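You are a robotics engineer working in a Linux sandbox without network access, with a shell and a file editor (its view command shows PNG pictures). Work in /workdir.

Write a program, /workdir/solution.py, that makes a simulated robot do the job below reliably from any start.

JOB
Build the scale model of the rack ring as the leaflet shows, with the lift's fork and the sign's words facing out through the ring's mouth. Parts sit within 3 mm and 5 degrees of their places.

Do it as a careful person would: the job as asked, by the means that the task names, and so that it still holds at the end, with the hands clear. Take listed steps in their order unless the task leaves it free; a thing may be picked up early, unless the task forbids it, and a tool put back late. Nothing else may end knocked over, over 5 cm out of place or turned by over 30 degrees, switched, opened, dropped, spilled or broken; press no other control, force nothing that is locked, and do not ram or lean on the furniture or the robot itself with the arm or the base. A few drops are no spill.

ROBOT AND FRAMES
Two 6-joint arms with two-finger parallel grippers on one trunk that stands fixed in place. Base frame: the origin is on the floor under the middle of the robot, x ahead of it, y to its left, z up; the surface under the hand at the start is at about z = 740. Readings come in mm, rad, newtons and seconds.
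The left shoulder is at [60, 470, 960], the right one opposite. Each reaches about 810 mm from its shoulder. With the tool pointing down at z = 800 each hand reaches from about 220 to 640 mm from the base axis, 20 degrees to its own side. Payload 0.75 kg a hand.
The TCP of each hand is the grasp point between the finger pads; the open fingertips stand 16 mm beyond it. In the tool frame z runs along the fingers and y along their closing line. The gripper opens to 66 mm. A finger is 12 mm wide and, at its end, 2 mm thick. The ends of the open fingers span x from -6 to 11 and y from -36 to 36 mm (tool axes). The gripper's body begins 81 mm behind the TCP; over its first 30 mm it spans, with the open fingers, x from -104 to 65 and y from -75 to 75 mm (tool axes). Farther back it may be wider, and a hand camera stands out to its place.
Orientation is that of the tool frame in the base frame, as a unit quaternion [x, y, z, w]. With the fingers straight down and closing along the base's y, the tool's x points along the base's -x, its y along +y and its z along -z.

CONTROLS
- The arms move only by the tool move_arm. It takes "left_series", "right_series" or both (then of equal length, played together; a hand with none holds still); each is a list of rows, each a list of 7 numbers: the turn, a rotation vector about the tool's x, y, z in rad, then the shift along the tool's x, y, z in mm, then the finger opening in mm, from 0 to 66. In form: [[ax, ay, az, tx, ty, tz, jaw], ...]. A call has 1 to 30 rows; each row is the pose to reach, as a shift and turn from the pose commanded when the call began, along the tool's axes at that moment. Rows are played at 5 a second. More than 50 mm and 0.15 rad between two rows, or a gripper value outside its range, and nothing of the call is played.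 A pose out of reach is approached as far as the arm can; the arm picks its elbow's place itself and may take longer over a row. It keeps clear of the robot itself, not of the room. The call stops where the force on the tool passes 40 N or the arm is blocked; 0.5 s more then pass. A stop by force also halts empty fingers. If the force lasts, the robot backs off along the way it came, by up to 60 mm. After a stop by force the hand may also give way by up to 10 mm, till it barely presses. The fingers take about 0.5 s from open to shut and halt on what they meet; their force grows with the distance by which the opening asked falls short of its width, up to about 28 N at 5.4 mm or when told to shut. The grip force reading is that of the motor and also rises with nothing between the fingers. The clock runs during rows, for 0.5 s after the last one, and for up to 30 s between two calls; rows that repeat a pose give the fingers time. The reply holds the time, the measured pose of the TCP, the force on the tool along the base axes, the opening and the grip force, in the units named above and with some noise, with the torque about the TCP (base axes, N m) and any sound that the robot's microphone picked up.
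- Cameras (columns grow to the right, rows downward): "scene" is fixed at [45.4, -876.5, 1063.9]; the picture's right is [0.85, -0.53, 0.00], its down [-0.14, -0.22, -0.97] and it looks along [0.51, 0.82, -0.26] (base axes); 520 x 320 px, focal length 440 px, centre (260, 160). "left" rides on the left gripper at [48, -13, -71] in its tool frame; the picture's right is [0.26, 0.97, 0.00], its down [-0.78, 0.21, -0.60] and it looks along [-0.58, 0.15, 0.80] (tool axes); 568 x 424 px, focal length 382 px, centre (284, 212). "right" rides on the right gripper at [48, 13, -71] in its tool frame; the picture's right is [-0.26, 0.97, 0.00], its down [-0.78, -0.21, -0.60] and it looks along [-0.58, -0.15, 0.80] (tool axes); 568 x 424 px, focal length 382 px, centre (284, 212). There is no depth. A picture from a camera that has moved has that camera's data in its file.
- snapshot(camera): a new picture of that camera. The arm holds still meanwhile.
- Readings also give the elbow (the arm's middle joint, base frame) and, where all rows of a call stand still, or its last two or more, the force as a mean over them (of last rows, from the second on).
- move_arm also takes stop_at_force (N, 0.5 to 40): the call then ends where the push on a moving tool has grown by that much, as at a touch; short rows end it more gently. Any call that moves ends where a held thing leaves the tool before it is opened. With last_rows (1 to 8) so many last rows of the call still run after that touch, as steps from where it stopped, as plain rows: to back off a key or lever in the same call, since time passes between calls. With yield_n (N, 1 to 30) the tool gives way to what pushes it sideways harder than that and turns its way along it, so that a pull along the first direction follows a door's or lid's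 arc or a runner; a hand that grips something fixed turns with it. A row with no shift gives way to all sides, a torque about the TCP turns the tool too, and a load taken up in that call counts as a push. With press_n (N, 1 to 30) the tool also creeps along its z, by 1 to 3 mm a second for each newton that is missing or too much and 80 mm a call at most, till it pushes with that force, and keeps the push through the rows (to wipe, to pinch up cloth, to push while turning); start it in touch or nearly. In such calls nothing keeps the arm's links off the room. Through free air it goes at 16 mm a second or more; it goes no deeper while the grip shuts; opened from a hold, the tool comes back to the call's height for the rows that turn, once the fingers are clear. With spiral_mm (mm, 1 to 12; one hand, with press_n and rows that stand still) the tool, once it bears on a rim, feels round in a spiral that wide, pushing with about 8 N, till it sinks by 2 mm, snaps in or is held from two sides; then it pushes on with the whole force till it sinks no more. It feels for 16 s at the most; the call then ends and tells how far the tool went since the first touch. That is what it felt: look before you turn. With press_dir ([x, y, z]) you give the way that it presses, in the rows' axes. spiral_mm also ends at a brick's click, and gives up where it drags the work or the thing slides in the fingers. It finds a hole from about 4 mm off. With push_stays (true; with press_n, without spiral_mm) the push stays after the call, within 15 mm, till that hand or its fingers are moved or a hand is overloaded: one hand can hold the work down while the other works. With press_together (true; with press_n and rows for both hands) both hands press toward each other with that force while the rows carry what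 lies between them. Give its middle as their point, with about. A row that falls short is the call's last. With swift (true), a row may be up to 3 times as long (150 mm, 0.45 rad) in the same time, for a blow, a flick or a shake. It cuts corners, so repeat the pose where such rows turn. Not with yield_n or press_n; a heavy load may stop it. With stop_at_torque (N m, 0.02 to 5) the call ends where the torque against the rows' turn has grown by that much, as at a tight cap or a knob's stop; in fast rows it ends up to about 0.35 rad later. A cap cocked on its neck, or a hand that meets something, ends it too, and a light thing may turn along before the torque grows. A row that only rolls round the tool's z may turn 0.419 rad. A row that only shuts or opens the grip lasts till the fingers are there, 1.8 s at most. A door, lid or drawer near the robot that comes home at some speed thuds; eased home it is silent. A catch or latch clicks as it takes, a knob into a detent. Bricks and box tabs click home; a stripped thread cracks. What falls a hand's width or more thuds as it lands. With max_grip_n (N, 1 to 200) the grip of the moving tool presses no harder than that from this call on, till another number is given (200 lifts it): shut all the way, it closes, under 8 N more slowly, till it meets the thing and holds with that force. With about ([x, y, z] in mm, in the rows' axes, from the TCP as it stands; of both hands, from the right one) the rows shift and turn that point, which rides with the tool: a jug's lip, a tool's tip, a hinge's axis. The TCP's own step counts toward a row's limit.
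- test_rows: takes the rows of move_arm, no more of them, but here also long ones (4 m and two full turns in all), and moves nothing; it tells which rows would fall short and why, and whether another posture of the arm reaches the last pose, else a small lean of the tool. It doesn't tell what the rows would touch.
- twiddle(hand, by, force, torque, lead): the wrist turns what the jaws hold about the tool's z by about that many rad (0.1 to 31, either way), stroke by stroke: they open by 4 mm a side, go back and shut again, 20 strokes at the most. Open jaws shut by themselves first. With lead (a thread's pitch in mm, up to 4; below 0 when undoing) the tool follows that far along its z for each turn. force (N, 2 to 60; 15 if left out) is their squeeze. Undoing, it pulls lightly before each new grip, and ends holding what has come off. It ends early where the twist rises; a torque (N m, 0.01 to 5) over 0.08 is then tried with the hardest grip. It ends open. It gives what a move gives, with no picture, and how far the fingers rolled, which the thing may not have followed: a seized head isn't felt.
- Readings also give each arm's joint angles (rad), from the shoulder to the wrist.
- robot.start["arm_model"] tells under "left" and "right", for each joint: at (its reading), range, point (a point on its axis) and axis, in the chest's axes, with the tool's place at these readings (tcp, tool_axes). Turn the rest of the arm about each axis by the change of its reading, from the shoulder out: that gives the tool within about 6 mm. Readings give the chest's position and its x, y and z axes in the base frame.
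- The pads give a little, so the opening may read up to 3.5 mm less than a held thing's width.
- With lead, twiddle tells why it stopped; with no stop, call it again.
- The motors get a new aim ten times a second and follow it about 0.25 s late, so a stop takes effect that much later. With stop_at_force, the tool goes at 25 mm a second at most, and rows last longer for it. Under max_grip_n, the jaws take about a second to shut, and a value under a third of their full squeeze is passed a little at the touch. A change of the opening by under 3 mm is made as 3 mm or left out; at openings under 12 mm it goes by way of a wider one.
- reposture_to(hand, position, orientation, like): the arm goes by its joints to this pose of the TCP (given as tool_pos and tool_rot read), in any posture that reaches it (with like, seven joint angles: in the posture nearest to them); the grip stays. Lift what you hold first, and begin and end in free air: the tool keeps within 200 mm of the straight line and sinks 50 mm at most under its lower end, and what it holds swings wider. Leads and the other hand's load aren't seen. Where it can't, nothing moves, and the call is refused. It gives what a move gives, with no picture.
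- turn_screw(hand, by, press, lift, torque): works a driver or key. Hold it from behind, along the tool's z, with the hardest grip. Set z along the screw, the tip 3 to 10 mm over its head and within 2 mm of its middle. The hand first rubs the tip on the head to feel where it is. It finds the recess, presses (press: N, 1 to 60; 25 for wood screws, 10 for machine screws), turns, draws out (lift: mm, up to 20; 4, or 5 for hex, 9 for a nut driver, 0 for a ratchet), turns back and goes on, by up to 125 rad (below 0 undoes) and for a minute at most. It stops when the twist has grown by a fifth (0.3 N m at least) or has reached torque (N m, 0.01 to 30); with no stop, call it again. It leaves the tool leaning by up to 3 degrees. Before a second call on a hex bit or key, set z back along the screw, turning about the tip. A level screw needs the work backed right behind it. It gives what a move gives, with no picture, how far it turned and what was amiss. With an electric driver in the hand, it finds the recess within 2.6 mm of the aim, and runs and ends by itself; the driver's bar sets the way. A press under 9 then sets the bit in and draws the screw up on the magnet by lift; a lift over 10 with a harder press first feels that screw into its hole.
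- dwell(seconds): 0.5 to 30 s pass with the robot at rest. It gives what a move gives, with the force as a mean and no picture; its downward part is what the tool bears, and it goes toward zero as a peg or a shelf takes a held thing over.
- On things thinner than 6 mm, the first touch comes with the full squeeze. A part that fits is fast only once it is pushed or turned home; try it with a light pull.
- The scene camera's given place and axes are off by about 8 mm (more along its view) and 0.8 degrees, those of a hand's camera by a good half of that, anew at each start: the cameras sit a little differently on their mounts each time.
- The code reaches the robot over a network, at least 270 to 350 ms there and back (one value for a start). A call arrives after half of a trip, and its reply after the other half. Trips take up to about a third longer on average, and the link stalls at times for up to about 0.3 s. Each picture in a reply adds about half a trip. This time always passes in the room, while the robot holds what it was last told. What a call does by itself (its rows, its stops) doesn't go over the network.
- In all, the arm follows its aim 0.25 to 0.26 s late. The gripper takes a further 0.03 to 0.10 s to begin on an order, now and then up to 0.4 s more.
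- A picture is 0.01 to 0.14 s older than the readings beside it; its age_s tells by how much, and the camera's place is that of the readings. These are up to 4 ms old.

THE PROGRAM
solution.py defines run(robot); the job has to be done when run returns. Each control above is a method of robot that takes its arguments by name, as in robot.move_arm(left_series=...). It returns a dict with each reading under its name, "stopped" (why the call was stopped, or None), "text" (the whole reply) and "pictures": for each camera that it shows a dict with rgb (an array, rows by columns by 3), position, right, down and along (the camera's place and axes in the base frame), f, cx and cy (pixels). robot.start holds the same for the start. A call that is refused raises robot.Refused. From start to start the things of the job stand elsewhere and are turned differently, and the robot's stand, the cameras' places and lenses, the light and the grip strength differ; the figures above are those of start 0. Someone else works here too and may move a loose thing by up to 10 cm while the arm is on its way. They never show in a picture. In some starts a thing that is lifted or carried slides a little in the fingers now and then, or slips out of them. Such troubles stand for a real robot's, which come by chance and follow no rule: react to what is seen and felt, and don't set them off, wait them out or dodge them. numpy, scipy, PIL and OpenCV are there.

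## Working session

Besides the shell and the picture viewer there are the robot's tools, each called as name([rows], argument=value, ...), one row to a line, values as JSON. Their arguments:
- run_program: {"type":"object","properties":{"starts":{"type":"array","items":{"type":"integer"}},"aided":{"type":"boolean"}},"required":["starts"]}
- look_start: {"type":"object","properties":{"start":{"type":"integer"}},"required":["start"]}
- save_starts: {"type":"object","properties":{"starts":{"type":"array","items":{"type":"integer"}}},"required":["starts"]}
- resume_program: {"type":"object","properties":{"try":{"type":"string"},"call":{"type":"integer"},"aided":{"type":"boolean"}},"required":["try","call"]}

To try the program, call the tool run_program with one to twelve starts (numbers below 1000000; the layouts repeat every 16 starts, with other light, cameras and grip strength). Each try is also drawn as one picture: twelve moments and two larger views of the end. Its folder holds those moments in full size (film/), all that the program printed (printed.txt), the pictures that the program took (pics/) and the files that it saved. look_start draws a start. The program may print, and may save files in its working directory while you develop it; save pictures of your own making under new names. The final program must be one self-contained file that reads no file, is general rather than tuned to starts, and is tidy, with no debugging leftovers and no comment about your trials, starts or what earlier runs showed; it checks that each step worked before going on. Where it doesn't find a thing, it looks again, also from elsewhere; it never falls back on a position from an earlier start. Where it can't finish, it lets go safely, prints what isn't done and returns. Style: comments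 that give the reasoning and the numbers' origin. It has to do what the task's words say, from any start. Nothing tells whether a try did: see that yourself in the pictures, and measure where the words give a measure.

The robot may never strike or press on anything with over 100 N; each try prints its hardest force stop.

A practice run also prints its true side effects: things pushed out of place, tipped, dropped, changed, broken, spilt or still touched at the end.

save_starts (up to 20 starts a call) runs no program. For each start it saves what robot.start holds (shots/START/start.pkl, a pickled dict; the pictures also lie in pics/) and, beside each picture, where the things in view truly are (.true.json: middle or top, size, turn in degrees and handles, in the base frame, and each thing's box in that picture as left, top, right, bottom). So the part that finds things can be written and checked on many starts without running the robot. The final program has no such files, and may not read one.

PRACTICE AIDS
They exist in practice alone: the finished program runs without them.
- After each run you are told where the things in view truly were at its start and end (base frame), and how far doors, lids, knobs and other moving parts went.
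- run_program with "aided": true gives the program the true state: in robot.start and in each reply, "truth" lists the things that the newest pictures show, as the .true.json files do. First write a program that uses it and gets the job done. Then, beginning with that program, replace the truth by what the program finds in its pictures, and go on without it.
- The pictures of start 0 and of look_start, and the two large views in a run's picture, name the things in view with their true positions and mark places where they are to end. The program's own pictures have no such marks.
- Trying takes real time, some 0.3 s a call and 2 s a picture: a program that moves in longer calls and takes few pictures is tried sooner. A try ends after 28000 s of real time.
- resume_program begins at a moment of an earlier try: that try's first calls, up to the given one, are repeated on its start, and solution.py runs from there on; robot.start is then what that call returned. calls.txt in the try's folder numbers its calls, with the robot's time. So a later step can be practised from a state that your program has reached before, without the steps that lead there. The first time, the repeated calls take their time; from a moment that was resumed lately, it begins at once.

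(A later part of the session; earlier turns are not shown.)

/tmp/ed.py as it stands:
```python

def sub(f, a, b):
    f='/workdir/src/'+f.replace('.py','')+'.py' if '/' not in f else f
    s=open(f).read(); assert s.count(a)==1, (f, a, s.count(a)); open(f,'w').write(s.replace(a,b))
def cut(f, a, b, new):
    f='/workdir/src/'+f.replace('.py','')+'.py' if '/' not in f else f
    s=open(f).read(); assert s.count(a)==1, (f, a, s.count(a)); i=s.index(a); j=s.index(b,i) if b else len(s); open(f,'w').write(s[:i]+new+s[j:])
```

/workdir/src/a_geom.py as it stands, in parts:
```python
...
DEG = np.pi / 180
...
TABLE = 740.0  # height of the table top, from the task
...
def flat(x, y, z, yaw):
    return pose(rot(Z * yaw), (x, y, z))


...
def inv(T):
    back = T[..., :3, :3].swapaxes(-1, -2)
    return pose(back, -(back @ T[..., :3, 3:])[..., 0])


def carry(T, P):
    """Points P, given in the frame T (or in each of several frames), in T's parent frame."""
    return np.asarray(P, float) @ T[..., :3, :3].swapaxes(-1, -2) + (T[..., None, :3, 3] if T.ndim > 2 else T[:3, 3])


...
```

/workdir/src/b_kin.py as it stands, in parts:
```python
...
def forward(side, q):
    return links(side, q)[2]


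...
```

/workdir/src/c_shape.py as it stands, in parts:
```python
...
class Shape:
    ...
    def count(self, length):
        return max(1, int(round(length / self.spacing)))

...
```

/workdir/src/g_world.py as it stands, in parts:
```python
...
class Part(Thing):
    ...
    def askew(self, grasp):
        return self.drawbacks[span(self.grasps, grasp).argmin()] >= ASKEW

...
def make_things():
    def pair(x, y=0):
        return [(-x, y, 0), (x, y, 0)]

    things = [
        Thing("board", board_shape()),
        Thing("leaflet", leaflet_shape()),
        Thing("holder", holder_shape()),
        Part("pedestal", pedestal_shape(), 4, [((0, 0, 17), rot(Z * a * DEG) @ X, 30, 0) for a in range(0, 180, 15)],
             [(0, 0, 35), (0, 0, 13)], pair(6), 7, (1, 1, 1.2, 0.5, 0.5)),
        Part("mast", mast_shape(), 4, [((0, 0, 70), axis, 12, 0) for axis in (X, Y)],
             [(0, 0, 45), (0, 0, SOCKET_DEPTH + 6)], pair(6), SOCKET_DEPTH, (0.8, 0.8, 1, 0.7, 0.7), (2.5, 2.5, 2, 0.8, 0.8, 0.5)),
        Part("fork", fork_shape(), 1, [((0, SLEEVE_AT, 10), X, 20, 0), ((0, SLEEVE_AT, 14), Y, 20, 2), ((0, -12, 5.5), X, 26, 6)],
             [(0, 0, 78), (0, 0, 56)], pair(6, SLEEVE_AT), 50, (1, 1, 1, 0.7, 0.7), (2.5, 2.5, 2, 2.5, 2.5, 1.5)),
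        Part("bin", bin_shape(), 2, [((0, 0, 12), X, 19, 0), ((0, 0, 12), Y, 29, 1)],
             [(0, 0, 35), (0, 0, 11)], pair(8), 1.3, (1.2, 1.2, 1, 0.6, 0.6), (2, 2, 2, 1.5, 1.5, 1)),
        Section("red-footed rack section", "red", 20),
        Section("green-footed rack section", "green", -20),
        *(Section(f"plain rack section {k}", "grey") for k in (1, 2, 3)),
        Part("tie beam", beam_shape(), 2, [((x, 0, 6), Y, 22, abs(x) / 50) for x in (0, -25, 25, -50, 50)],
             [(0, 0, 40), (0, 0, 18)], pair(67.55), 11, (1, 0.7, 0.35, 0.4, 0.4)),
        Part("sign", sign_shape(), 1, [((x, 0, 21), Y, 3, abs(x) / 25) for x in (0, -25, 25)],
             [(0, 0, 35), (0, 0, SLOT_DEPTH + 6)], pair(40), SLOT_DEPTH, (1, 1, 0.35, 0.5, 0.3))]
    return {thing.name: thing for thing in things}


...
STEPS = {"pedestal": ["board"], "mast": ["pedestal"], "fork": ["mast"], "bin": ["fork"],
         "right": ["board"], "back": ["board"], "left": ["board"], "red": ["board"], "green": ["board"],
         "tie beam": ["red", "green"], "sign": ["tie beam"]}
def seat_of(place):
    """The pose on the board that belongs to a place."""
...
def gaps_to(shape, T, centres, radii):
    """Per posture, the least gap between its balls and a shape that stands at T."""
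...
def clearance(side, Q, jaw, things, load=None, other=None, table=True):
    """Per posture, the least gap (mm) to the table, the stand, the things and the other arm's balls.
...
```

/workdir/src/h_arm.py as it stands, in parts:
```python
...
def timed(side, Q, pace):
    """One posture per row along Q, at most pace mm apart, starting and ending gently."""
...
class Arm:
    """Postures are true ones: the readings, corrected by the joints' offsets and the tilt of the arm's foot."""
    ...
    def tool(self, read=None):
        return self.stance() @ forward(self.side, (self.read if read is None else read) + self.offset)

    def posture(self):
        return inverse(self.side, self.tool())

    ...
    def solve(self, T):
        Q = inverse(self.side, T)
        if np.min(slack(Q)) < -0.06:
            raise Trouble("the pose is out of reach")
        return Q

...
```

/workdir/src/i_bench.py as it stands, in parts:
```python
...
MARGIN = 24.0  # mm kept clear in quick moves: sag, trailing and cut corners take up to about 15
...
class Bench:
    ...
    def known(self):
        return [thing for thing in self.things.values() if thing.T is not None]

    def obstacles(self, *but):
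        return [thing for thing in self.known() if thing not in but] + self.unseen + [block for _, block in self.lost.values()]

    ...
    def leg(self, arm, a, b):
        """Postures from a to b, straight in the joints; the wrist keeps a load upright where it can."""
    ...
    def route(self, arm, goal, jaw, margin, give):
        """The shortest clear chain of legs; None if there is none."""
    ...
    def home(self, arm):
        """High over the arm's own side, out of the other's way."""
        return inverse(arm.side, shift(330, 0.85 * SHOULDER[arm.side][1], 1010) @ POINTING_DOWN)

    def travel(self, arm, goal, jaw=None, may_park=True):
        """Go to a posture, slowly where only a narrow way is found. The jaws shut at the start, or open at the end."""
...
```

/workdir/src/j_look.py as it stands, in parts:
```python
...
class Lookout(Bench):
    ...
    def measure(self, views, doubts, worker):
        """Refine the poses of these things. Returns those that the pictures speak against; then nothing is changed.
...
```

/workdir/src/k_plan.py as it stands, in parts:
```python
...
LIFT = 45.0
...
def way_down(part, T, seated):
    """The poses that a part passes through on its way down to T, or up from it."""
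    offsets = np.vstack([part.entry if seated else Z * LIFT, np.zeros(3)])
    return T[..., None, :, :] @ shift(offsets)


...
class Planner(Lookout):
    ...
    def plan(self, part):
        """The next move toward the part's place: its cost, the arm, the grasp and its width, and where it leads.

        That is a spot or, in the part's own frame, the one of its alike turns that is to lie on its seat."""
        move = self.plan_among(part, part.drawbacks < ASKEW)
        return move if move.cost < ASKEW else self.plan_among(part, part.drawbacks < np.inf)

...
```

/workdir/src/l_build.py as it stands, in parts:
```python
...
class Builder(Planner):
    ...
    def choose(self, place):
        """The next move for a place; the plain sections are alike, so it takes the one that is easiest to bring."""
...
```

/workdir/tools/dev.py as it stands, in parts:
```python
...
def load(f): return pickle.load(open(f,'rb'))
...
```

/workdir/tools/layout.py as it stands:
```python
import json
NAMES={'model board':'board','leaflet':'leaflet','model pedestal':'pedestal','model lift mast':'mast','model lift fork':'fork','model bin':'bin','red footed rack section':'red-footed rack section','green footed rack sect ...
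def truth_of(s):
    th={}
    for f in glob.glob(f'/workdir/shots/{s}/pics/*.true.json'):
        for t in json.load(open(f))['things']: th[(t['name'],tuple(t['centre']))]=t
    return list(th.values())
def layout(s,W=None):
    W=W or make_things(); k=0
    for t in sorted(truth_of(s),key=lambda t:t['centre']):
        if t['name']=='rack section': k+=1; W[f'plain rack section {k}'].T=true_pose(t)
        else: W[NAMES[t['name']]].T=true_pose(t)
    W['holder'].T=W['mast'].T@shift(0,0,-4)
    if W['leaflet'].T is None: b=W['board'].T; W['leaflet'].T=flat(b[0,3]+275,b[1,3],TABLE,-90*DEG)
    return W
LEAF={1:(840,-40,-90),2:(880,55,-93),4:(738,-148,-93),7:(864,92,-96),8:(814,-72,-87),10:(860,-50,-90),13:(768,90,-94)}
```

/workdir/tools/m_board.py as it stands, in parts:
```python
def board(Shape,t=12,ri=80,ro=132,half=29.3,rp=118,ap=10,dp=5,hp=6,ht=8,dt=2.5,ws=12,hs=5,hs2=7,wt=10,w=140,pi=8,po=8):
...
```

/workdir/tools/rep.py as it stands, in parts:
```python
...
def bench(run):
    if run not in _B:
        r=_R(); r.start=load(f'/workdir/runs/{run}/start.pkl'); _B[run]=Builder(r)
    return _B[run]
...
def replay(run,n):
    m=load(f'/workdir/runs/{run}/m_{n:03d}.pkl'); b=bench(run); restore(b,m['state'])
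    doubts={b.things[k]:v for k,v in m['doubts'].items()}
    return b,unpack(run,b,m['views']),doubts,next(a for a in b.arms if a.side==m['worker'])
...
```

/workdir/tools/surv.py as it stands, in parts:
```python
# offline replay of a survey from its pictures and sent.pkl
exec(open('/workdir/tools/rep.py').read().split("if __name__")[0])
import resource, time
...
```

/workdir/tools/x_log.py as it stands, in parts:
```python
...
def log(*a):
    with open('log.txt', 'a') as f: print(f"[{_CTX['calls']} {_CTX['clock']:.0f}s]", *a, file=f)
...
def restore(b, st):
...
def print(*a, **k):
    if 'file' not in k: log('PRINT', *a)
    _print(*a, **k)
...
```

```bash
cd /workdir; export OMP_NUM_THREADS=1 OPENBLAS_NUM_THREADS=1; cat > /tmp/t100.py <<'E'
exec(open('/workdir/tools/rep.py').read())
run='070_start82'
b,views,doubts,w=replay(run,58)
b.measure(views,doubts,w)
arm=w; part=arm.load
print('load',part.name,part.T[:3,3].round(1), 'place',part.place)
for n in('pedestal','mast','fork','bin'): print(n,b.things[n].T[:3,3].round(1))
b2,_,_,w2=replay(run,59)
goal=w2.posture(); print('goal',w2.tool()[:3,3], (w2.tool()@w2.hold)[:3,3])
b,views,doubts,w=replay(run,58); b.measure(views,doubts,w); arm=w
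for margin,give,pace in ((MARGIN,2,30),(MARGIN/2,2,14),(MARGIN/2,9,9)):
    legs=b.route(arm,goal,arm.width,margin,give)
    print(margin,give,None if legs is None else len(legs))
    if legs:
        Q=np.vstack([np.vstack([timed(arm.side,leg,pace),leg[-1]]) for leg in legs])
        T=forward(arm.side,Q); load=carry(arm.hold,arm.load.dots)
        for q,t in zip(Q,T):
            print((t@arm.hold)[:3,3].round(0), [round(float(clearance(arm.side,q,arm.width,[b.things[n]],load,table=False)[0]),1) for n in ('mast','fork','bin')], round(float(clearance(arm.side,q,arm.width,[b.things['mast']],None,table=False)[0]),1))
        break
E
python /tmp/t100.py; sed -n '/^class Thing/,/^def grasps_of/p' src/g_world.py
```

```text
load plain rack section 1 [440.7  78.  791.6] place right
pedestal [520.6  48.6 752.2]
mast [521.4  49.1 763.6]
fork [497.6  51.3 799.9]
bin [484.1  53.6 800.9]
goal [567.28 -66.42 897.64] [569.44 -64.88 790.21]
24.0 2 None
12.0 2 2
[437.  73. 801.] [40.9, 2.4, 6.6] 52.8
[433.  66. 811.] [43.4, 7.2, 7.3] 59.0
[428.  59. 822.] [47.1, 17.0, 7.7] 60.0
[423.  52. 832.] [51.0, 26.7, 16.2] 60.0
[418.  45. 841.] [55.1, 36.4, 26.1] 60.0
[412.  37. 850.] [59.5, 46.1, 35.5] 60.0
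[407.  29. 859.] [60.0, 55.3, 44.7] 60.0
[401.  20. 868.] [60.0, 60.0, 53.5] 60.0
[395.  11. 875.] [60.0, 60.0, 60.0] 60.0
[389.   4. 882.] [60.0, 60.0, 60.0] 60.0
[389.   4. 882.] [60.0, 60.0, 60.0] 60.0
[400.   3. 878.] [60.0, 60.0, 60.0] 60.0
[413.   1. 873.] [55.2, 57.6, 57.3] 60.0
[425.  -1. 867.] [40.4, 51.4, 50.9] 60.0
[438.  -4. 862.] [25.9, 45.0, 44.5] 60.0
[450.  -7. 857.] [11.5, 38.6, 38.0] 60.0
[462. -10. 851.] [12.5, 32.0, 31.3] 60.0
[474. -14. 846.] [14.4, 25.3, 28.0] 60.0
[486. -19. 840.] [14.9, 20.1, 21.2] 60.0
[497. -23. 834.] [19.1, 15.2, 16.7] 60.0
[509. -28. 828.] [23.8, 19.8, 27.9] 60.0
[520. -34. 822.] [26.0, 24.8, 39.9] 60.0
[531. -40. 815.] [31.6, 30.3, 48.6] 60.0
[541. -46. 809.] [37.8, 37.7, 57.4] 60.0
[552. -52. 802.] [50.1, 48.7, 60.0] 60.0
[562. -59. 796.] [58.3, 57.1, 60.0] 60.0
[569. -65. 790.] [60.0, 60.0, 60.0] 60.0
[569. -65. 790.] [60.0, 60.0, 60.0] 60.0
class Thing:
    """Something on the table. turns is the number of yaws that look alike."""

    def __init__(self, name, shape, turns=1):
        self.name, self.shape, self.outline, self.turns = name, shape, shape, turns  # a search goes by the outline
        self.T = None  # where it is taken to be; None while that isn't known
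        self.floor = TABLE  # the height of what it stands on
        self.place = "board" if name == "board" else None  # the name of its place in the model
        self.base = self.seat = None  # once it is built in: what carries it, and its pose on that
        dots = np.vstack([shape.corners, shape.P])
        self.dots = dots[np.unique(np.round(dots / 7), axis=0, return_index=True)[1]]

    def move_to(self, T):
        self.T, self.seat = T, inv(self.base.T) @ T if self.base else None

    def alike(self):
        return [turn(Z * 2 * np.pi * k / self.turns) for k in range(self.turns)]


class Part(Thing):
    """holds: (point, closing direction, width, drawback) in its own frame.

    entry: offsets from its seat, through which it is brought in; at the last one it is lined up.
    tips: two points of the features that mate; sink: how far those slide together.
    gate: how far off (as in Arm.misses) they may meet; about half of what their fit allows.
    slop: how loosely it sits in its place, as the spreads of a Var."""

    def __init__(self, name, shape, turns, holds, entry, tips, sink, gate, slop=(0.5, 0.5, 1.5, 0.9, 0.9, 0.5)):
        super().__init__(name, shape, turns)
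        self.entry, self.tips = np.array(entry, float), np.array(tips, float)
        self.sink, self.gate, self.slop = sink, np.array(gate), slop
        self.grasps, self.widths, self.drawbacks = map(np.array, zip(*grasps_of(shape, holds)))
        self.steady = name not in ("mast", "sign")  # these two barely stand by themselves

    def askew(self, grasp):
        return self.drawbacks[span(self.grasps, grasp).argmin()] >= ASKEW

    def ways_to_close(self, grasp, width, sights):
        """The grasps to try in turn, till the fingers feel the width that goes with one."""
        return [(grasp, width)]


def grasps_of(shape, holds):
```

View /workdir/view/a.png

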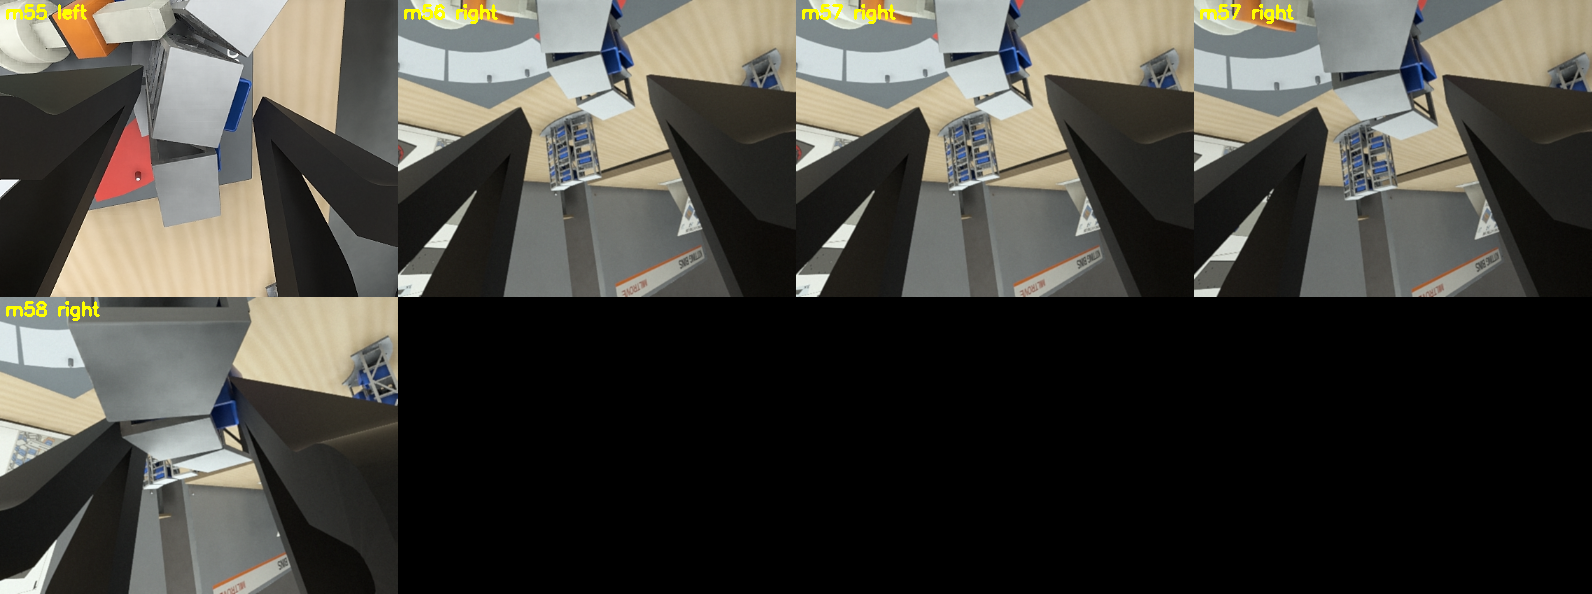

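```bash
cd /workdir; cat src/k_plan.py; sed -n '/^def make_things/,/^def arm_balls/p' src/g_world.py
```

```text
# ======================================================================================
# Choosing an arm and a grasp, and a spot to change them where no grasp serves from start to finish
# ======================================================================================

LIFT = 45.0
DETOUR = 5.0  # setting a part down and taking it anew costs as much as so much awkwardness
Move = collections.namedtuple("Move", "cost part arm grasp width spot alike", defaults=[None] * 6)


def cheapest(moves):
    return min(moves, key=lambda move: move.cost, default=Move(np.inf))


def way_down(part, T, seated):
    """The poses that a part passes through on its way down to T, or up from it."""
    offsets = np.vstack([part.entry if seated else Z * LIFT, np.zeros(3)])
    return T[..., None, :, :] @ shift(offsets)


def hand_postures(arm, way, grasps):
    """Postures by stage and grasp: along a part's way down, and with the empty hand backing off from it."""
    tools = way[..., None, :, :] @ grasps
    backed = tools[..., -1:, :, :, :] @ shift(np.outer([0.3, 0.6, 1], -BACK_OFF * Z))[:, None]
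    return inverse(arm.side, np.concatenate([tools, backed], -4))


def stretch(Q, fine=False):
    """Per grasp, the awkwardness of coming near the joints' limits, and of working with a straight elbow.

    Commands reach the motors in steps of about 1 mm, which jolt a straight arm's joints the most."""
    free, jolt = slack(Q).min(-2), 0.58 / np.sin((Q[..., -4, :, 2] - 0.2) / 2)
    limits = ((0.25 - free).clip(0) / 0.2) ** 2 + 300 * (0.02 - free).clip(0)
    return np.where(free > -0.02, limits + (0.8 if fine else 0.25) * (jolt ** 2 - 1).clip(0), np.inf)


def swing(A, B, grasps):
    """Per arm and grasp, the awkwardness of carrying a part from A to B: a wrist that goes the long way round may tip it."""
    turns = np.array([np.abs(inverse(side, A @ grasps) - inverse(side, B @ grasps)).max(-1) for side in SHOULDER])
    return np.nan_to_num(turns) ** 3 / 25


class Planner(Lookout):
    def awkwardness(self, part, T, seated, grasps, widths, wanted=None):
        """Per arm and grasp, the cost of holding a part at T; infinite where it can't be done."""
        on_board = seated or T[2, 3] > TABLE + DECK - 3
        near = [thing for thing in self.obstacles(part) if not (on_board and thing is self.board)]
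        way, costs = way_down(part, T, seated), []
        if seated and any(gaps_to(thing.shape, thing.T, carry(way, part.dots), 0).min() < 3 for thing in near if not thing.base):
            return np.full((2, len(grasps)), np.inf)
        for k, arm in enumerate(self.arms):
            Q = hand_postures(arm, way, grasps)
            cost = stretch(Q, seated) + (0 if wanted is None else np.where(np.isfinite(wanted[k]), 0, np.inf))
            for width in np.unique(widths):
                some = np.flatnonzero(np.isfinite(cost) & (widths == width))
                if len(some):
                    postures = Q[:, some].reshape(-1, 6)
                    room, low = (clearance(arm.side, postures, width + SPARE, things, table=table).reshape(len(Q), -1).min(0)
                                 for things, table in ((near, False), ([self.board], True)))
                    cost[some] += np.where((room > 2.5) & (low > 0.8), ((12 - room).clip(0) / 6) ** 2, np.inf)
            costs.append(cost)
        return np.array(costs)

    def spots(self, part):
        """Free places to stand a part on: the table, or the board between its pegs."""
        rows = grid(np.arange(*TABLE_AREA[:2], 20), np.arange(*TABLE_AREA[2:], 20), np.arange(0, 360 / part.turns, 15) * DEG)
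        rows = rows[self.rng.random(len(rows)) < np.where(norm(rows[:, :2] - self.board.T[:2, 3]) < 150, 1, 0.12)]
        T = pose(spin(2, rows[:, 2]), at_height(rows[:, :2], TABLE))
        foot = part.dots[part.dots[:, 2] < 5][::2]
        on_board = np.abs(carry(inv(self.board.T) @ T, 0.6 * foot)[..., :2]).max((1, 2)) < 135
        on_table = (carry(T, foot)[..., :2] @ self.table_top[:, :2].T + self.table_top[:, 2]).max((1, 2)) < 0
        on_table &= gaps_to(self.board.shape, self.board.T, carry(T, foot), 0) > 15
        studs = carry(self.board.T, at_height(np.vstack([PEGS, square(8)]), 1.5))
        on_board &= part.shape.distance(carry(inv(T), studs)).min(1) > 9
        T[on_board, 2, 3] += DECK
        T = T[on_board | on_table]
        for thing in self.obstacles(part, self.board):
            T = T[gaps_to(thing.shape, thing.T, carry(T, part.dots[::2]), 0) > 12]
        return T

    def plan(self, part):
        """The next move toward the part's place: its cost, the arm, the grasp and its width, and where it leads.

        That is a spot or, in the part's own frame, the one of its alike turns that is to lie on its seat."""
        move = self.plan_among(part, part.drawbacks < ASKEW)
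        return move if move.cost < ASKEW else self.plan_among(part, part.drawbacks < np.inf)

    def choices(self, part, allowed):
        """Grasps, their widths and drawbacks, and per arm the cost of beginning with each. A present hold comes first."""
        grasps, widths, drawbacks = part.grasps[allowed], part.widths[allowed], part.drawbacks[allowed]
        holder = self.holder_of(part)
        if not holder:
            return grasps, widths, drawbacks, drawbacks + self.awkwardness(part, part.T, bool(part.base), grasps, widths)
        first = np.full((2, len(grasps) + 1), np.inf)
        first[self.arms.index(holder), 0] = 0
        return np.r_[[inv(holder.hold)], grasps], np.r_[holder.span, widths], np.r_[ASKEW * holder.shaky, drawbacks], first

    def plan_among(self, part, allowed):
        grasps, widths, drawbacks, first = self.choices(part, allowed)
        turns = part.alike()
        seats = self.board.T @ seat_of(part.place) @ inv(np.array(turns))
        ends = np.array([self.awkwardness(part, seat, True, grasps, widths) for seat in seats])
        ends[..., drawbacks >= ASKEW] += ASKEW  # such a hold may yet twist, so it is better changed before fine work
        direct = first + ends + [swing(part.T, seat, grasps) for seat in seats]
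        way, k, g = np.unravel_index(direct.argmin(), direct.shape)
        best = Move(direct.min(), part, self.arms[k], grasps[g], widths[g], None, turns[way])
        toll = DETOUR * (1 if part.steady else 6)
        if best.cost > toll + 1:
            ends += drawbacks + toll
            ends[..., :bool(self.holder_of(part))] = np.inf
            best = cheapest([best, *self.detours(part, self.spots(part), grasps, widths, first, ends, seats)])
        return best

    def detours(self, part, spots, grasps, widths, first, ends, seats):
        """Moves to the spots where one of the first grasps can hand over to one that serves for one of the seats."""
        hope, last = np.zeros(len(spots)), ends.min(0)
        for costs in (first, last):
            least = np.full(len(spots), np.inf)
            for k, (arm, cost) in enumerate(zip(self.arms, costs)):
                for g in np.argsort(cost)[:min(24, np.isfinite(cost).sum())]:
                    Q = hand_postures(arm, way_down(part, spots, False), grasps[g:g + 1])
                    carrying = swing(part.T, spots, grasps[g])[k] if costs is first else 0
                    least = np.minimum(least, cost[g] + stretch(Q)[:, 0] + carrying)
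            spots, hope = spots[np.isfinite(least)], (hope + least)[np.isfinite(least)]
        best = np.inf
        for s in np.argsort(hope + self.rng.uniform(0, 1, len(hope)))[:150]:
            if hope[s] < best - 0.5:
                here = self.awkwardness(part, spots[s], False, grasps, widths, np.minimum(first, last))
                there = first + here + swing(part.T, spots[s], grasps)
                k, g = np.unravel_index(there.argmin(), there.shape)
                cost = there.min() + (here + ends + [swing(spots[s], seat, grasps) for seat in seats]).min()
                best = min(best, cost)
                yield Move(cost, part, self.arms[k], grasps[g], widths[g], spots[s])

    def aside(self, part, spots):
        """The move that stands a part on one of these spots, where it can be taken again."""
        grasps, widths, drawbacks, first = self.choices(part, part.drawbacks < ASKEW)
        return cheapest(self.detours(part, spots, grasps, widths, first, np.tile(drawbacks, (1, 2, 1)), [part.T]))

    def clearing(self, part):
        """Where a loose part is in this one's way, the move that stands it elsewhere on the table."""
        loose = [thing for thing in self.obstacles(part) if isinstance(thing, Part) and not thing.base and thing.steady]
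        for other in loose:
            T, other.T = other.T, None
            move = self.plan(part)
            other.T = T
            if np.isfinite(move.cost):
                poses = np.array([part.T, self.board.T @ seat_of(part.place) if move.spot is None else move.spot])
                taken = np.vstack([carry(poses, part.dots).reshape(-1, 3), carry(poses[0] @ move.grasp, np.outer(range(-400, 0, 20), Z))])
                spots = self.spots(other)
                yield self.aside(other, spots[(spots[:, 2, 3] == TABLE) & (cKDTree(taken[:, :2]).query(spots[:, :2, 3])[0] > 170)])


def make_things():
    def pair(x, y=0):
        return [(-x, y, 0), (x, y, 0)]

    things = [
        Thing("board", board_shape()),
        Thing("leaflet", leaflet_shape()),
        Thing("holder", holder_shape()),
        Part("pedestal", pedestal_shape(), 4, [((0, 0, 17), rot(Z * a * DEG) @ X, 30, 0) for a in range(0, 180, 15)],
             [(0, 0, 35), (0, 0, 13)], pair(6), 7, (1, 1, 1.2, 0.5, 0.5)),
        Part("mast", mast_shape(), 4, [((0, 0, 70), axis, 12, 0) for axis in (X, Y)],
             [(0, 0, 45), (0, 0, SOCKET_DEPTH + 6)], pair(6), SOCKET_DEPTH, (0.8, 0.8, 1, 0.7, 0.7), (2.5, 2.5, 2, 0.8, 0.8, 0.5)),
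        Part("fork", fork_shape(), 1, [((0, SLEEVE_AT, 10), X, 20, 0), ((0, SLEEVE_AT, 14), Y, 20, 2), ((0, -12, 5.5), X, 26, 6)],
             [(0, 0, 78), (0, 0, 56)], pair(6, SLEEVE_AT), 50, (1, 1, 1, 0.7, 0.7), (2.5, 2.5, 2, 2.5, 2.5, 1.5)),
        Part("bin", bin_shape(), 2, [((0, 0, 12), X, 19, 0), ((0, 0, 12), Y, 29, 1)],
             [(0, 0, 35), (0, 0, 11)], pair(8), 1.3, (1.2, 1.2, 1, 0.6, 0.6), (2, 2, 2, 1.5, 1.5, 1)),
        Section("red-footed rack section", "red", 20),
        Section("green-footed rack section", "green", -20),
        *(Section(f"plain rack section {k}", "grey") for k in (1, 2, 3)),
        Part("tie beam", beam_shape(), 2, [((x, 0, 6), Y, 22, abs(x) / 50) for x in (0, -25, 25, -50, 50)],
             [(0, 0, 40), (0, 0, 18)], pair(67.55), 11, (1, 0.7, 0.35, 0.4, 0.4)),
        Part("sign", sign_shape(), 1, [((x, 0, 21), Y, 3, abs(x) / 25) for x in (0, -25, 25)],
             [(0, 0, 35), (0, 0, SLOT_DEPTH + 6)], pair(40), SLOT_DEPTH, (1, 1, 0.35, 0.5, 0.3))]
    return {thing.name: thing for thing in things}


# The places in the leaflet's order, each with the places of what it rests on.
STEPS = {"pedestal": ["board"], "mast": ["pedestal"], "fork": ["mast"], "bin": ["fork"],
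         "right": ["board"], "back": ["board"], "left": ["board"], "red": ["board"], "green": ["board"],
         "tie beam": ["red", "green"], "sign": ["tie beam"]}


def seat_of(place):
    """The pose on the board that belongs to a place."""
    mast = DECK + 26 - SOCKET_DEPTH
    across = PIN_RADIUS * np.sin(-50 * DEG)  # the top pins stand 50 degrees round from the board's x
    if place in FIELDS:
        return flat(0, 0, DECK, (FIELDS[place] - 90) * DEG) @ shift(0, RACK_RADIUS, 0)
    return shift({"board": (0, 0, 0), "pedestal": (0, 0, DECK), "mast": (0, 0, mast),
                  "fork": (0, -SLEEVE_AT, mast + COLLAR_TOP),
                  "bin": (0, TRAY_AT - SLEEVE_AT + 0.6, mast + COLLAR_TOP + TRAY_FLOOR),  # it settles 0.6 mm down the sagging tray
                  "tie beam": (0, across, DECK + RACK_HEIGHT),
                  "sign": (0, across, DECK + RACK_HEIGHT + 9 - SLOT_DEPTH)}[place])


def stand_shape():
    """The robot's own slab and the columns under its shoulders."""
    s = Shape(1e3)
    s.prism(rect(-500, 172, -620, 620), 770, 835)
    for at in SHOULDER.values():
        s.prism(circle(75, 8) + at[:2], 835, 920)
    return s.done()


STAND = stand_shape()
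FAR = 60.0  # gaps wider than this are all alike


def arm_balls(side, Q, jaw):
```

```bash
cd /workdir; export OMP_NUM_THREADS=1 OPENBLAS_NUM_THREADS=1; cat tools/dev.py | head -30; sed -n '/^def state_of/,/^class Tap/p' tools/x_log.py; grep -n "travel" tools/x_log.py; grep -n "travel(" src/*.py | cut -c1-170
```

```text
import glob,pickle,sys,os
_ns=globals()
for _f in sorted(glob.glob('/workdir/src/*.py')):
    exec(compile(open(_f).read(),_f,'exec'),_ns)
np.set_printoptions(precision=2,suppress=True,linewidth=200)
def load(f): return pickle.load(open(f,'rb'))
def draw(sights,scale=2,img=None,crop=None):
    p=sights[0].picture
    im=cv2.resize(p.rgb,None,fx=scale,fy=scale,interpolation=cv2.INTER_CUBIC) if img is None else img
    for s in sights:
        s.measure(3)
        if not len(s.keep): continue
        miss,sure=s.errors(0.9)
        for uv,k,w in zip(s.uv,sure,s.weight):
            c=(0,255,0) if k>0.5 else (255,0,0)
            cv2.circle(im,tuple((((uv+0.5)*scale-0.5)*16).astype(int)),16 if scale>1.5 else 8,c,-1,cv2.LINE_AA,4)
    if crop:
        uv=np.vstack([s.uv for s in sights[:1]]); c=(uv.min(0)+uv.max(0))/2*scale if len(uv) else np.array([284,212])*scale
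        im=cv2.getRectSubPix(im,(crop,crop),tuple(c))
    return im
def sheet(ims,cols,name='view/a.png'):
    ims=list(ims)
    while len(ims)%cols: ims.append(ims[0]*0)
    cv2.imwrite('/workdir/'+name,np.vstack([np.hstack(ims[i:i+cols]) for i in range(0,len(ims),cols)])[...,::-1])
def true_pose(t): return flat(t['centre'][0],t['centre'][1],t['foot_top_z'][0],t['yaw']*DEG)
def state_of(b):
    return dict(things={n: (t.T, t.seat, t.place, t.floor, t.base and t.base.name) for n, t in b.things.items()},
                arms={a.side: {k: (v.name if k == 'load' and v else v) for k, v in vars(a).items() if k not in ('robot', 'lens')} for a in b.arms},
                filled={k: v.name for k, v in b.filled.items()}, table_top=getattr(b, 'table_top', None), unseen=len(b.unseen))
def restore(b, st):
    for n, (T, seat, place, floor, *base) in st['things'].items():
        t = b.things[n]; t.T, t.seat, t.floor = T, seat, floor
        t.base = (base[0] and b.things[base[0]]) if base else b.board if seat is not None else None
        if isinstance(t, Part): t.place = place
    for a in b.arms:
        vars(a).update(st['arms'][a.side]); a.load = a.load and b.things[a.load]
    b.filled = {k: b.things[v] for k, v in st['filled'].items()}; b.table_top = st['table_top']
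    if not st['unseen']: b.unseen = []
class Tap:
75:wrap(Bench, 'travel', after=lambda self, r, c, arm, goal, *a, **k: log('  travel', arm.side, 'to', arm.tool()[:3, 3], 'miss', gap(arm.tool(), forward(arm.side, goal)) * _U, 'width', arm.width))
src/i_bench.py:115:    def travel(self, arm, goal, jaw=None, may_park=True):
src/i_bench.py:134:            self.travel(arm, self.home(arm), may_park=False)
src/j_look.py:136:                self.travel(arm, q, OPEN)
src/l_build.py:44:        self.travel(arm, arm.solve(start), width + SPARE)
src/l_build.py:186:        self.travel(arm, arm.solve(poses[0] @ inv(arm.hold)))
src/l_build.py:204:        self.travel(arm, arm.solve(poses[0] @ inv(arm.hold)))
```

```bash
cd /workdir; export OMP_NUM_THREADS=1 OPENBLAS_NUM_THREADS=1; cat > /tmp/t101.py <<'E'
# collect travels: (run, state, side, start read, goal read, jaw)
import glob,pickle,re,sys,numpy as np
out=[]
for run in sorted(r for p in ('056','057','069','070') for r in glob.glob(f'/workdir/runs/{p}_start*')):
    lines=open(run+'/log.txt').read().split('\n'); last=None; pending=[]
    for l in lines:
        m=re.match(r'\[\d+ \d+s\] m(\d+) ',l)
        if m:
            n=int(m[1]); st=pickle.load(open(f'{run}/m_{n:03d}.pkl','rb'))['state']
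            if last is not None and not st['unseen'] and not last['unseen']:
                sides=[s for s,_ in pending]
                for side,at in pending:
                    if sides.count(side)==1:
                        other='left' if side=='right' else 'right'
                        first=other in sides and sides.index(other)>sides.index(side)
                        out.append(dict(run=run.split('/')[-1],n=n,side=side,state=st,start=last['arms'][side]['read'],jaw0=last['arms'][side]['jaw'],other=(last if first else st)['arms'][other]['read']))
            last,pending=st,[]
        m=re.match(r'\[\d+ \d+s\]\s+travel (\w+) to (.*?) miss',l)
        if m: pending.append((m[1],m[2]))
print(len(out)); pickle.dump(out,open('/tmp/travels.pkl','wb'))
E
python /tmp/t101.py
cat > /tmp/t102.py <<'E'
exec(open('/workdir/tools/rep.py').read())
import time
data=load('/tmp/travels.pkl'); half=int(sys.argv[1]); res=[]
b=bench('070_start82')
class Done(Exception): pass
for i,d in enumerate(data):
    if i%2!=half: continue
    restore(b,d['state']); b.lost={}
    arm=next(a for a in b.arms if a.side==d['side']); other=b.other(arm)
    goal=arm.posture(); jaw=arm.jaw; arm.read=d['start']; other.read=d['other']
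    if not arm.load: arm.jaw=d['jaw0']
    tiers=[]; route=Bench.route
    def spy(self,*a,**k):
        r=route(self,*a,**k); tiers.append(r); return r
    Bench.route=spy; got={}
    arm.play=lambda Q,j=None: got.update(Q=Q)
    t0=time.process_time()
    try: b.travel(arm,goal,jaw,may_park=False)
    except Trouble: pass
    Bench.route=route; del arm.play
    r=dict(run=d['run'],n=d['n'],side=d['side'],load=arm.load and arm.load.name,tier=len(tiers) if got else 9,cpu=time.process_time()-t0)
    if got:
        Q=np.vstack(tiers[-1]); ld=carry(arm.hold,arm.load.dots) if arm.load else None
        w=arm.width if arm.load else min(jaw,arm.jaw)
        lift=[b.filled[p] for p in ('mast','fork','bin') if p in b.filled and b.filled[p] is not arm.load and b.filled[p].T is not None]
        r['all']=clearance(arm.side,Q,w,b.obstacles(arm.load),ld); r['lift']=clearance(arm.side,Q,w,lift,ld,table=False); r['rows']=len(got['Q'])
    res.append(r)
pickle.dump(res,open(f'/tmp/routes_{sys.argv[2]}_{half}.pkl','wb'))
E
time (python /tmp/t102.py 0 old & python /tmp/t102.py 1 old; wait)
cat > /tmp/t103.py <<'E'
import pickle,sys,numpy as np,collections
res=sum((pickle.load(open(f'/tmp/routes_{sys.argv[1]}_{h}.pkl','rb')) for h in (0,1)),[])
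for loaded in (True,False):
    R=[r for r in res if bool(r['load'])==loaded]
    print('loaded' if loaded else 'empty',len(R),sorted(collections.Counter(r['tier'] for r in R).items()),'cpu max',round(max(r['cpu'] for r in R),1),'mean',round(np.mean([r['cpu'] for r in R]),2),'rows',round(np.mean([r['rows'] for r in R if 'rows' in r]),1))
    for key in ('lift','all'):
        g=np.array([r[key].min() for r in R if key in r]); dip=np.array([r[key].min() if r[key].min()<min(r[key][0],r[key][-1])-1 else 60 for r in R if key in r])
        print('  ',key,'min<',{k:int((g<k).sum()) for k in (4,8,12,16,20,23)},'dips<',{k:int((dip<k).sum()) for k in (4,8,12,16,20,23)})
if len(sys.argv)>2:
    for r in sorted(res,key=lambda r:r['lift'].min() if 'lift' in r else -1)[:int(sys.argv[2])]:
        print(r['run'],r['n'],r['side'],r['load'],'tier',r['tier'],*( (r['lift'][0].round(),r['lift'].min().round(),r['lift'][-1].round(),'| all',r['all'][0].round(),r['all'].min().round(),r['all'][-1].round()) if 'lift' in r else ()))
E
python /tmp/t103.py old 30
```

```text
1669
loaded 429 [(1, 416), (2, 13)] cpu max 7.4 mean 0.45 rows 21.5
   lift min< {4: 7, 8: 16, 12: 57, 16: 68, 20: 75, 23: 79} dips< {4: 1, 8: 2, 12: 2, 16: 3, 20: 4, 23: 4}
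   all min< {4: 10, 8: 19, 12: 65, 16: 181, 20: 206, 23: 212} dips< {4: 1, 8: 2, 12: 2, 16: 3, 20: 3, 23: 3}
empty 1240 [(1, 1210), (2, 30)] cpu max 1.6 mean 0.06 rows 18.8
   lift min< {4: 0, 8: 1, 12: 9, 16: 23, 20: 35, 23: 42} dips< {4: 0, 8: 0, 12: 0, 16: 0, 20: 0, 23: 0}
   all min< {4: 40, 8: 71, 12: 87, 16: 108, 20: 129, 23: 166} dips< {4: 1, 8: 1, 12: 1, 16: 3, 20: 3, 23: 3}
057_start64 68 right plain rack section 1 tier 2 0.0 0.0 60.0 | all 0.0 0.0 12.0
069_start73 43 right plain rack section 2 tier 1 1.0 1.0 60.0 | all 1.0 1.0 34.0
070_start82 59 right plain rack section 1 tier 2 3.0 2.0 60.0 | all 3.0 2.0 32.0
056_start63 49 right plain rack section 1 tier 1 2.0 2.0 60.0 | all 2.0 2.0 33.0
069_start73 38 left plain rack section 2 tier 1 60.0 3.0 3.0 | all 42.0 3.0 3.0
070_start87 53 right plain rack section 3 tier 2 4.0 4.0 60.0 | all 4.0 4.0 33.0
057_start66 109 right green-footed rack section tier 1 49.0 4.0 4.0 | all 16.0 4.0 4.0
056_start63 44 left plain rack section 1 tier 1 60.0 5.0 5.0 | all 46.0 5.0 5.0
070_start82 53 left plain rack section 1 tier 1 60.0 5.0 6.0 | all 33.0 5.0 6.0
057_start70 42 right plain rack section 2 tier 1 5.0 5.0 60.0 | all 5.0 5.0 34.0
069_start77 47 right plain rack section 1 tier 1 7.0 7.0 60.0 | all 7.0 7.0 34.0
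057_start70 37 left plain rack section 2 tier 1 60.0 7.0 7.0 | all 42.0 7.0 7.0
057_start64 63 left plain rack section 1 tier 1 60.0 7.0 7.0 | all 28.0 7.0 7.0
070_start80 42 right None tier 1 7.0 7.0 60.0 | all 7.0 7.0 60.0
070_start80 34 right bin tier 1 60.0 8.0 8.0 | all 45.0 8.0 8.0
070_start80 56 right plain rack section 1 tier 2 9.0 8.0 60.0 | all 9.0 8.0 15.0
057_start64 32 right bin tier 1 60.0 8.0 8.0 | all 46.0 8.0 8.0
070_start86 43 right plain rack section 3 tier 1 8.0 8.0 60.0 | all 8.0 8.0 33.0
069_start77 42 left plain rack section 1 tier 1 60.0 8.0 8.0 | all 44.0 8.0 8.0
070_start80 72 right plain rack section 2 tier 2 9.0 8.0 58.0 | all 9.0 8.0 14.0
056_start63 36 left bin tier 1 26.0 9.0 9.0 | all 26.0 9.0 9.0
057_start69 32 right bin tier 1 47.0 9.0 9.0 | all 42.0 9.0 9.0
057_start64 40 right None tier 1 9.0 9.0 60.0 | all 9.0 9.0 60.0
069_start73 30 right bin tier 1 60.0 9.0 9.0 | all 33.0 9.0 9.0
056_start61 33 right bin tier 1 41.0 9.0 9.0 | all 37.0 9.0 9.0
070_start87 45 left plain rack section 3 tier 1 60.0 9.0 9.0 | all 45.0 9.0 9.0
057_start71 35 right bin tier 1 60.0 9.0 9.0 | all 35.0 9.0 9.0
056_start57 29 right bin tier 1 60.0 9.0 9.0 | all 33.0 9.0 9.0
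070_start81 34 right bin tier 1 35.0 9.0 9.0 | all 35.0 9.0 9.0
069_start77 34 right bin tier 1 32.0 10.0 10.0 | all 32.0 10.0 10.0
real	2m38.828s
user	4m47.575s
sys	0m0.821s
```

```bash
cd /workdir; cat /tmp/t54.py; grep -h "spot \[" runs/0{56,57,69,70}_start*/log.txt | grep PICK | awk '{$1="";$2="";print}' | sed -E 's/cost.*spot//' | awk '{print $2,$3,$NF}' | sort | uniq -c; for r in runs/0{69,70}_start*; do echo $r $(grep "SET DOWN" $r/log.txt | sed -E 's/.*SET DOWN //; s/ rack section//; s/\. +/,/g' | tr '\n' ';'); done
```

```text
# offline: plan whole jobs and report the carries
exec(open('/workdir/tools/dev.py').read()); exec(open('/workdir/tools/layout.py').read())
import time
class R: pass
def put(arm,q):
    arm.read=np.array(q)
    if arm.load: arm.load.T=arm.tool()@arm.hold
LAST={}
def play(self,Q,jaw=None):
    if self.load:
        T=forward(self.side,Q)@self.hold
        LAST.update(tilt=np.degrees(np.arccos(T[:,2,2].min().clip(-1,1))),high=T[:,2,3].max()-TABLE,rows=len(Q),minx=T[:,0,3].min())
    put(self,Q[-1])
Arm.play=play
for s in map(int,sys.argv[1:]):
    r=R(); r.start=load(f'/workdir/shots/{s}/start.pkl'); b=Builder(r); layout(s,b.things); b.unseen=[]
    if s in LEAF: b.things['leaflet'].T=flat(*LEAF[s][:2],TABLE,LEAF[s][2]*DEG)
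    b.table_top=ConvexHull(np.vstack([carry(t.T,t.dots)[:,:2] for t in b.known()])).equations
    for a in b.arms: put(a,b.home(a))
    out=[]; t0=time.time()
    for place in STEPS:
        txt=place[:4]
        for k in range(4):
            try: m=b.choose(place)
            except Trouble as e: txt+=' NOGRASP'; break
            arm,t=m.arm,m.part
            put(b.other(arm),b.home(b.other(arm)))
            arm.load,arm.hold,arm.span,arm.width,arm.shaky=t,inv(m.grasp),m.width,m.width,t.askew(m.grasp)
            put(arm,arm.solve(way_down(t,t.T,False)[0]@m.grasp))
            if t.place==place: m=b.plan(t)
            if m.spot is None: arm.hold=arm.hold@m.alike; way=way_down(t,b.board.T@seat_of(place),True)
            else: way=way_down(t,m.spot,False)
            txt+=' '+arm.side[0].upper()+'%d'%np.degrees(np.arccos(-inv(arm.hold)[2,2]))+'k'*bool(arm.shaky)
            try:
                b.travel(arm,arm.solve(way[0]@inv(arm.hold))); txt+='(%d° h%d n%d%s)'%(LAST['tilt'],LAST['high'],LAST['rows'],' x%d'%LAST['minx'] if LAST['minx']<300 else '')
            except NoWay: txt+='(NOWAY)'
            arm.load=None; t.T=way[-1]; t.floor=t.T[2,3]; put(arm,b.home(arm))
            if m.spot is None: break
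        t.base=b.board; t.seat=seat_of(place); t.T=b.board.T@t.seat; b.filled[place]=t; out.append(txt)
    print(s,round(time.time()-t0),'s |',' | '.join(out),flush=True)
      1 bin right 740.]
     11 bin right 752.]
      2 fork right 740.]
      8 fork right 752.]
      2 green-footed rack 740.]
     20 plain rack 740.]
     22 plain rack 752.]
      2 red-footed rack 752.]
      2 tie beam 740.]
runs/069_start72 plain 3 [380,0,752.];
runs/069_start73 plain 2 [360,0,752.];
runs/069_start74 plain 2 [400,0,752.];plain 1 [480,260,740.];
runs/069_start75
runs/069_start76 plain 2 [380,-20,752.];plain 3 [440,180,740.];
runs/069_start77 bin [340,-80,752.];plain 1 [360,20,752.];
runs/069_start78 fork [400,-60,752.];plain 3 [420,-60,752.];plain 2 [400,140,740.];red-footed [420,0,752.];
runs/069_start79 bin [320,20,752.];
runs/070_start80 fork [ 400,-360,740.];plain 1 [400,40,752.];plain 2 [400,60,752.];
runs/070_start81 bin [360,-40,752.];plain 2 [380,-20,752.];plain 3 [400,220,740.];plain 1 [400,200,740.];
runs/070_start82 green-footed [ 440,-220,740.];fork [420,20,752.];bin [400,-40,752.];plain 1 [440,80,752.];plain 3 [440,260,740.];
runs/070_start83 fork [320,0,752.];bin [360,60,752.];
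runs/070_start84
runs/070_start85 bin [ 260,-240,740.];
runs/070_start86 plain 3 [320,60,752.];
runs/070_start87 fork [420,-40,752.];bin [420,0,752.];plain 3 [440,60,752.];plain 2 [460,320,740.];plain 1 [480,400,740.];
```

```bash
cd /workdir; export OMP_NUM_THREADS=1 OPENBLAS_NUM_THREADS=1; cat > /tmp/t104.py <<'E'
# offline: plan whole jobs and report costs and gaps to the lift
exec(open('/workdir/tools/dev.py').read()); exec(open('/workdir/tools/layout.py').read())
import time
class R: pass
def put(arm,q):
    arm.read=np.array(q)
    if arm.load: arm.load.T=arm.tool()@arm.hold
LAST={}
def play(self,Q,jaw=None):
    LAST['Q']=Q; put(self,Q[-1])
Arm.play=play
for s in map(int,sys.argv[1:]):
    r=R(); r.start=load(f'/workdir/shots/{s}/start.pkl'); b=Builder(r); layout(s,b.things); b.unseen=[]
    if s in LEAF: b.things['leaflet'].T=flat(*LEAF[s][:2],TABLE,LEAF[s][2]*DEG)
    b.table_top=ConvexHull(np.vstack([carry(t.T,t.dots)[:,:2] for t in b.known()])).equations
    for a in b.arms: put(a,b.home(a))
    out=[]; t0=time.time(); total=0
    for place in STEPS:
        txt=place[:4]
        for k in range(4):
            try: m=b.choose(place)
            except Trouble as e: txt+=' NOGRASP'; break
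            arm,t=m.arm,m.part
            if k==0: total+=m.cost; txt+=' %.1f'%m.cost
            put(b.other(arm),b.home(b.other(arm)))
            arm.load,arm.hold,arm.span,arm.width,arm.shaky=t,inv(m.grasp),m.width,m.width,t.askew(m.grasp)
            up=way_down(t,t.T,False)@m.grasp
            put(arm,arm.solve(up[0]))
            if t.place==place: m=b.plan(t)
            if m.spot is None: arm.hold=arm.hold@m.alike; way=way_down(t,b.board.T@seat_of(place),True)
            else: way=way_down(t,m.spot,False)
            txt+=' '+arm.side[0].upper()+'k'*bool(arm.shaky)+('' if m.spot is None else '>%d,%d'%tuple(m.spot[:2,3])+'b'*int(m.spot[2,3]>745))
            try:
                b.travel(arm,arm.solve(way[0]@inv(arm.hold)))
                lift=[b.filled[p] for p in ('mast','fork','bin') if p in b.filled]
                if lift and place not in('fork','bin') or lift and m.spot is not None:
                    Q=np.vstack([arm.solve(up),LAST['Q'],arm.solve(way@inv(arm.hold))])
                    g=clearance(arm.side,Q,arm.width,lift,carry(arm.hold,t.dots),table=False).min()
                    if g<22: txt+='(%d)'%g
            except NoWay: txt+='(NOWAY)'
            arm.load=None; t.T=way[-1]; t.floor=t.T[2,3]; put(arm,b.home(arm))
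            if m.spot is None: break
        t.base=b.board; t.seat=seat_of(place); t.T=b.board.T@t.seat; b.filled[place]=t
        if '>' in txt or '(' in txt or 'NO' in txt: out.append(txt)
    print(s,round(time.time()-t0),'s total %.1f |'%total,' | '.join(out),flush=True)
E
(python /tmp/t104.py 0 1 2 3 4 5 6 7 > /tmp/o1.txt & python /tmp/t104.py 8 9 10 11 12 13 14 15 > /tmp/o2.txt; wait); cat /tmp/o1.txt /tmp/o2.txt
python - <<'E'
exec(open('/tmp/ed.py').read())
sub('k_plan','''            T = T[gaps_to(thing.shape, thing.T, carry(T, part.dots[::2]), 0) > 12]
''','''            room = MARGIN + 6 if thing.base and thing.place in TIPPY else 12
            for height in (0, LIFT / 2, LIFT):
                T = T[gaps_to(thing.shape, thing.T, carry(T, part.dots[::2] + height * Z), 0) > room]
''')
sub('k_plan','''DETOUR = 5.0''','''TIPPY = ("mast", "fork", "bin")  # once built, they go over together if a rising part hooks under the tray
DETOUR = 5.0''')
E
(python /tmp/t104.py 0 1 2 3 4 5 6 7 > /tmp/n1.txt & python /tmp/t104.py 8 9 10 11 12 13 14 15 > /tmp/n2.txt; wait); echo; cat /tmp/n1.txt /tmp/n2.txt
```

```text
0 29 s total 39.9 | fork 10.4 R>340,-220 R | back 6.0 L>400,60b(13) R(13) | left 6.4 L>400,60b(14) R(13)
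1 26 s total 65.7 | bin 34.5 Rk>460,-160b(14) R | righ 6.1 L>380,-20b(8) R(8) | back 9.5 L>380,180 L | left 8.2 L>460,260 L
2 34 s total 43.4 | fork 0.5 R>440,-220 R>400,20b L | bin 8.3 R>400,-40b L | righ 6.8 L>400,20b R | left 6.9 L>440,340 L
3 16 s total 31.5 | fork 6.8 R>320,40b L | bin 8.2 R>320,80b(18) L
4 15 s total 16.8 | 
5 27 s total 17.5 | bin 8.2 R>400,-160b(7) R
6 20 s total 19.5 | righ 5.6 L>300,20b R
7 22 s total 57.9 | fork 8.8 R>420,-20b L | righ 7.6 L>440,60b(17) R(17) | back 11.4 L>500,440 L
8 27 s total 102.6 | left 50.5 Lk>440,260 L | tie  29.4 Rk>460,-240 R
9 19 s total 19.6 | righ 5.6 L>340,20b(16) R(14)
10 19 s total 34.3 | righ 6.3 L>400,-20b R | left 7.1 L>480,220 L
11 15 s total 18.2 | 
12 18 s total 33.6 | back 7.7 L>380,-20b(20) R(14) | left 10.1 L>460,180 L
13 22 s total 20.7 | righ 5.6 L>360,20b(13) R(13)
14 30 s total 44.4 | fork 10.5 R>400,-60b R | righ 6.5 L>420,-40b(18) R(18) | back 9.7 L>420,140 R | red 7.0 L>420,-40b(13) R(13)
15 18 s total 30.5 | bin 7.4 R>320,40b L

0 47 s total 87.2 | fork 10.4 R>420,-320 R | back 50.4 L>480,260 Lk>520,-100b(15) R | left 9.3 L>460,100b R
1 25 s total 63.1 | bin 34.5 Rk>480,-160b(14) R | righ 8.1 L>400,180 R | left 8.4 L>400,220 L
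2 48 s total 44.3 | fork 0.5 R>460,-200 R>400,20b L | bin 8.9 R>400,-20b L | righ 6.9 L>400,20b R | left 6.9 L>440,320 L
3 18 s total 31.6 | fork 6.7 R>320,0b L | bin 8.4 R>340,40b L
4 16 s total 16.8 | 
5 27 s total 17.5 | bin 8.2 R>260,-240 R
6 20 s total 19.5 | righ 5.6 L>300,60b R
7 26 s total 59.4 | fork 8.8 R>420,-20b L | righ 9.5 L>520,-40b R | back 11.2 L>500,420 L
8 30 s total 102.8 | left 50.5 Lk>520,220 L | tie  29.7 Rk>520,-300 R
9 17 s total 21.2 | righ 8.3 L>440,60b R
10 17 s total 29.9 | righ 7.2 L>400,-80b R
11 16 s total 18.2 | 
12 24 s total 34.6 | back 8.7 L>380,140 R | left 10.1 L>440,220 L
13 25 s total 20.8 | righ 5.6 L>340,0b R
14 28 s total 46.8 | fork 10.5 R>400,-100b R | righ 9.3 L>500,140 R | back 9.6 L>400,120 R | red 6.7 L>400,120 R
15 18 s total 30.7 | bin 7.5 R>320,20b L
```

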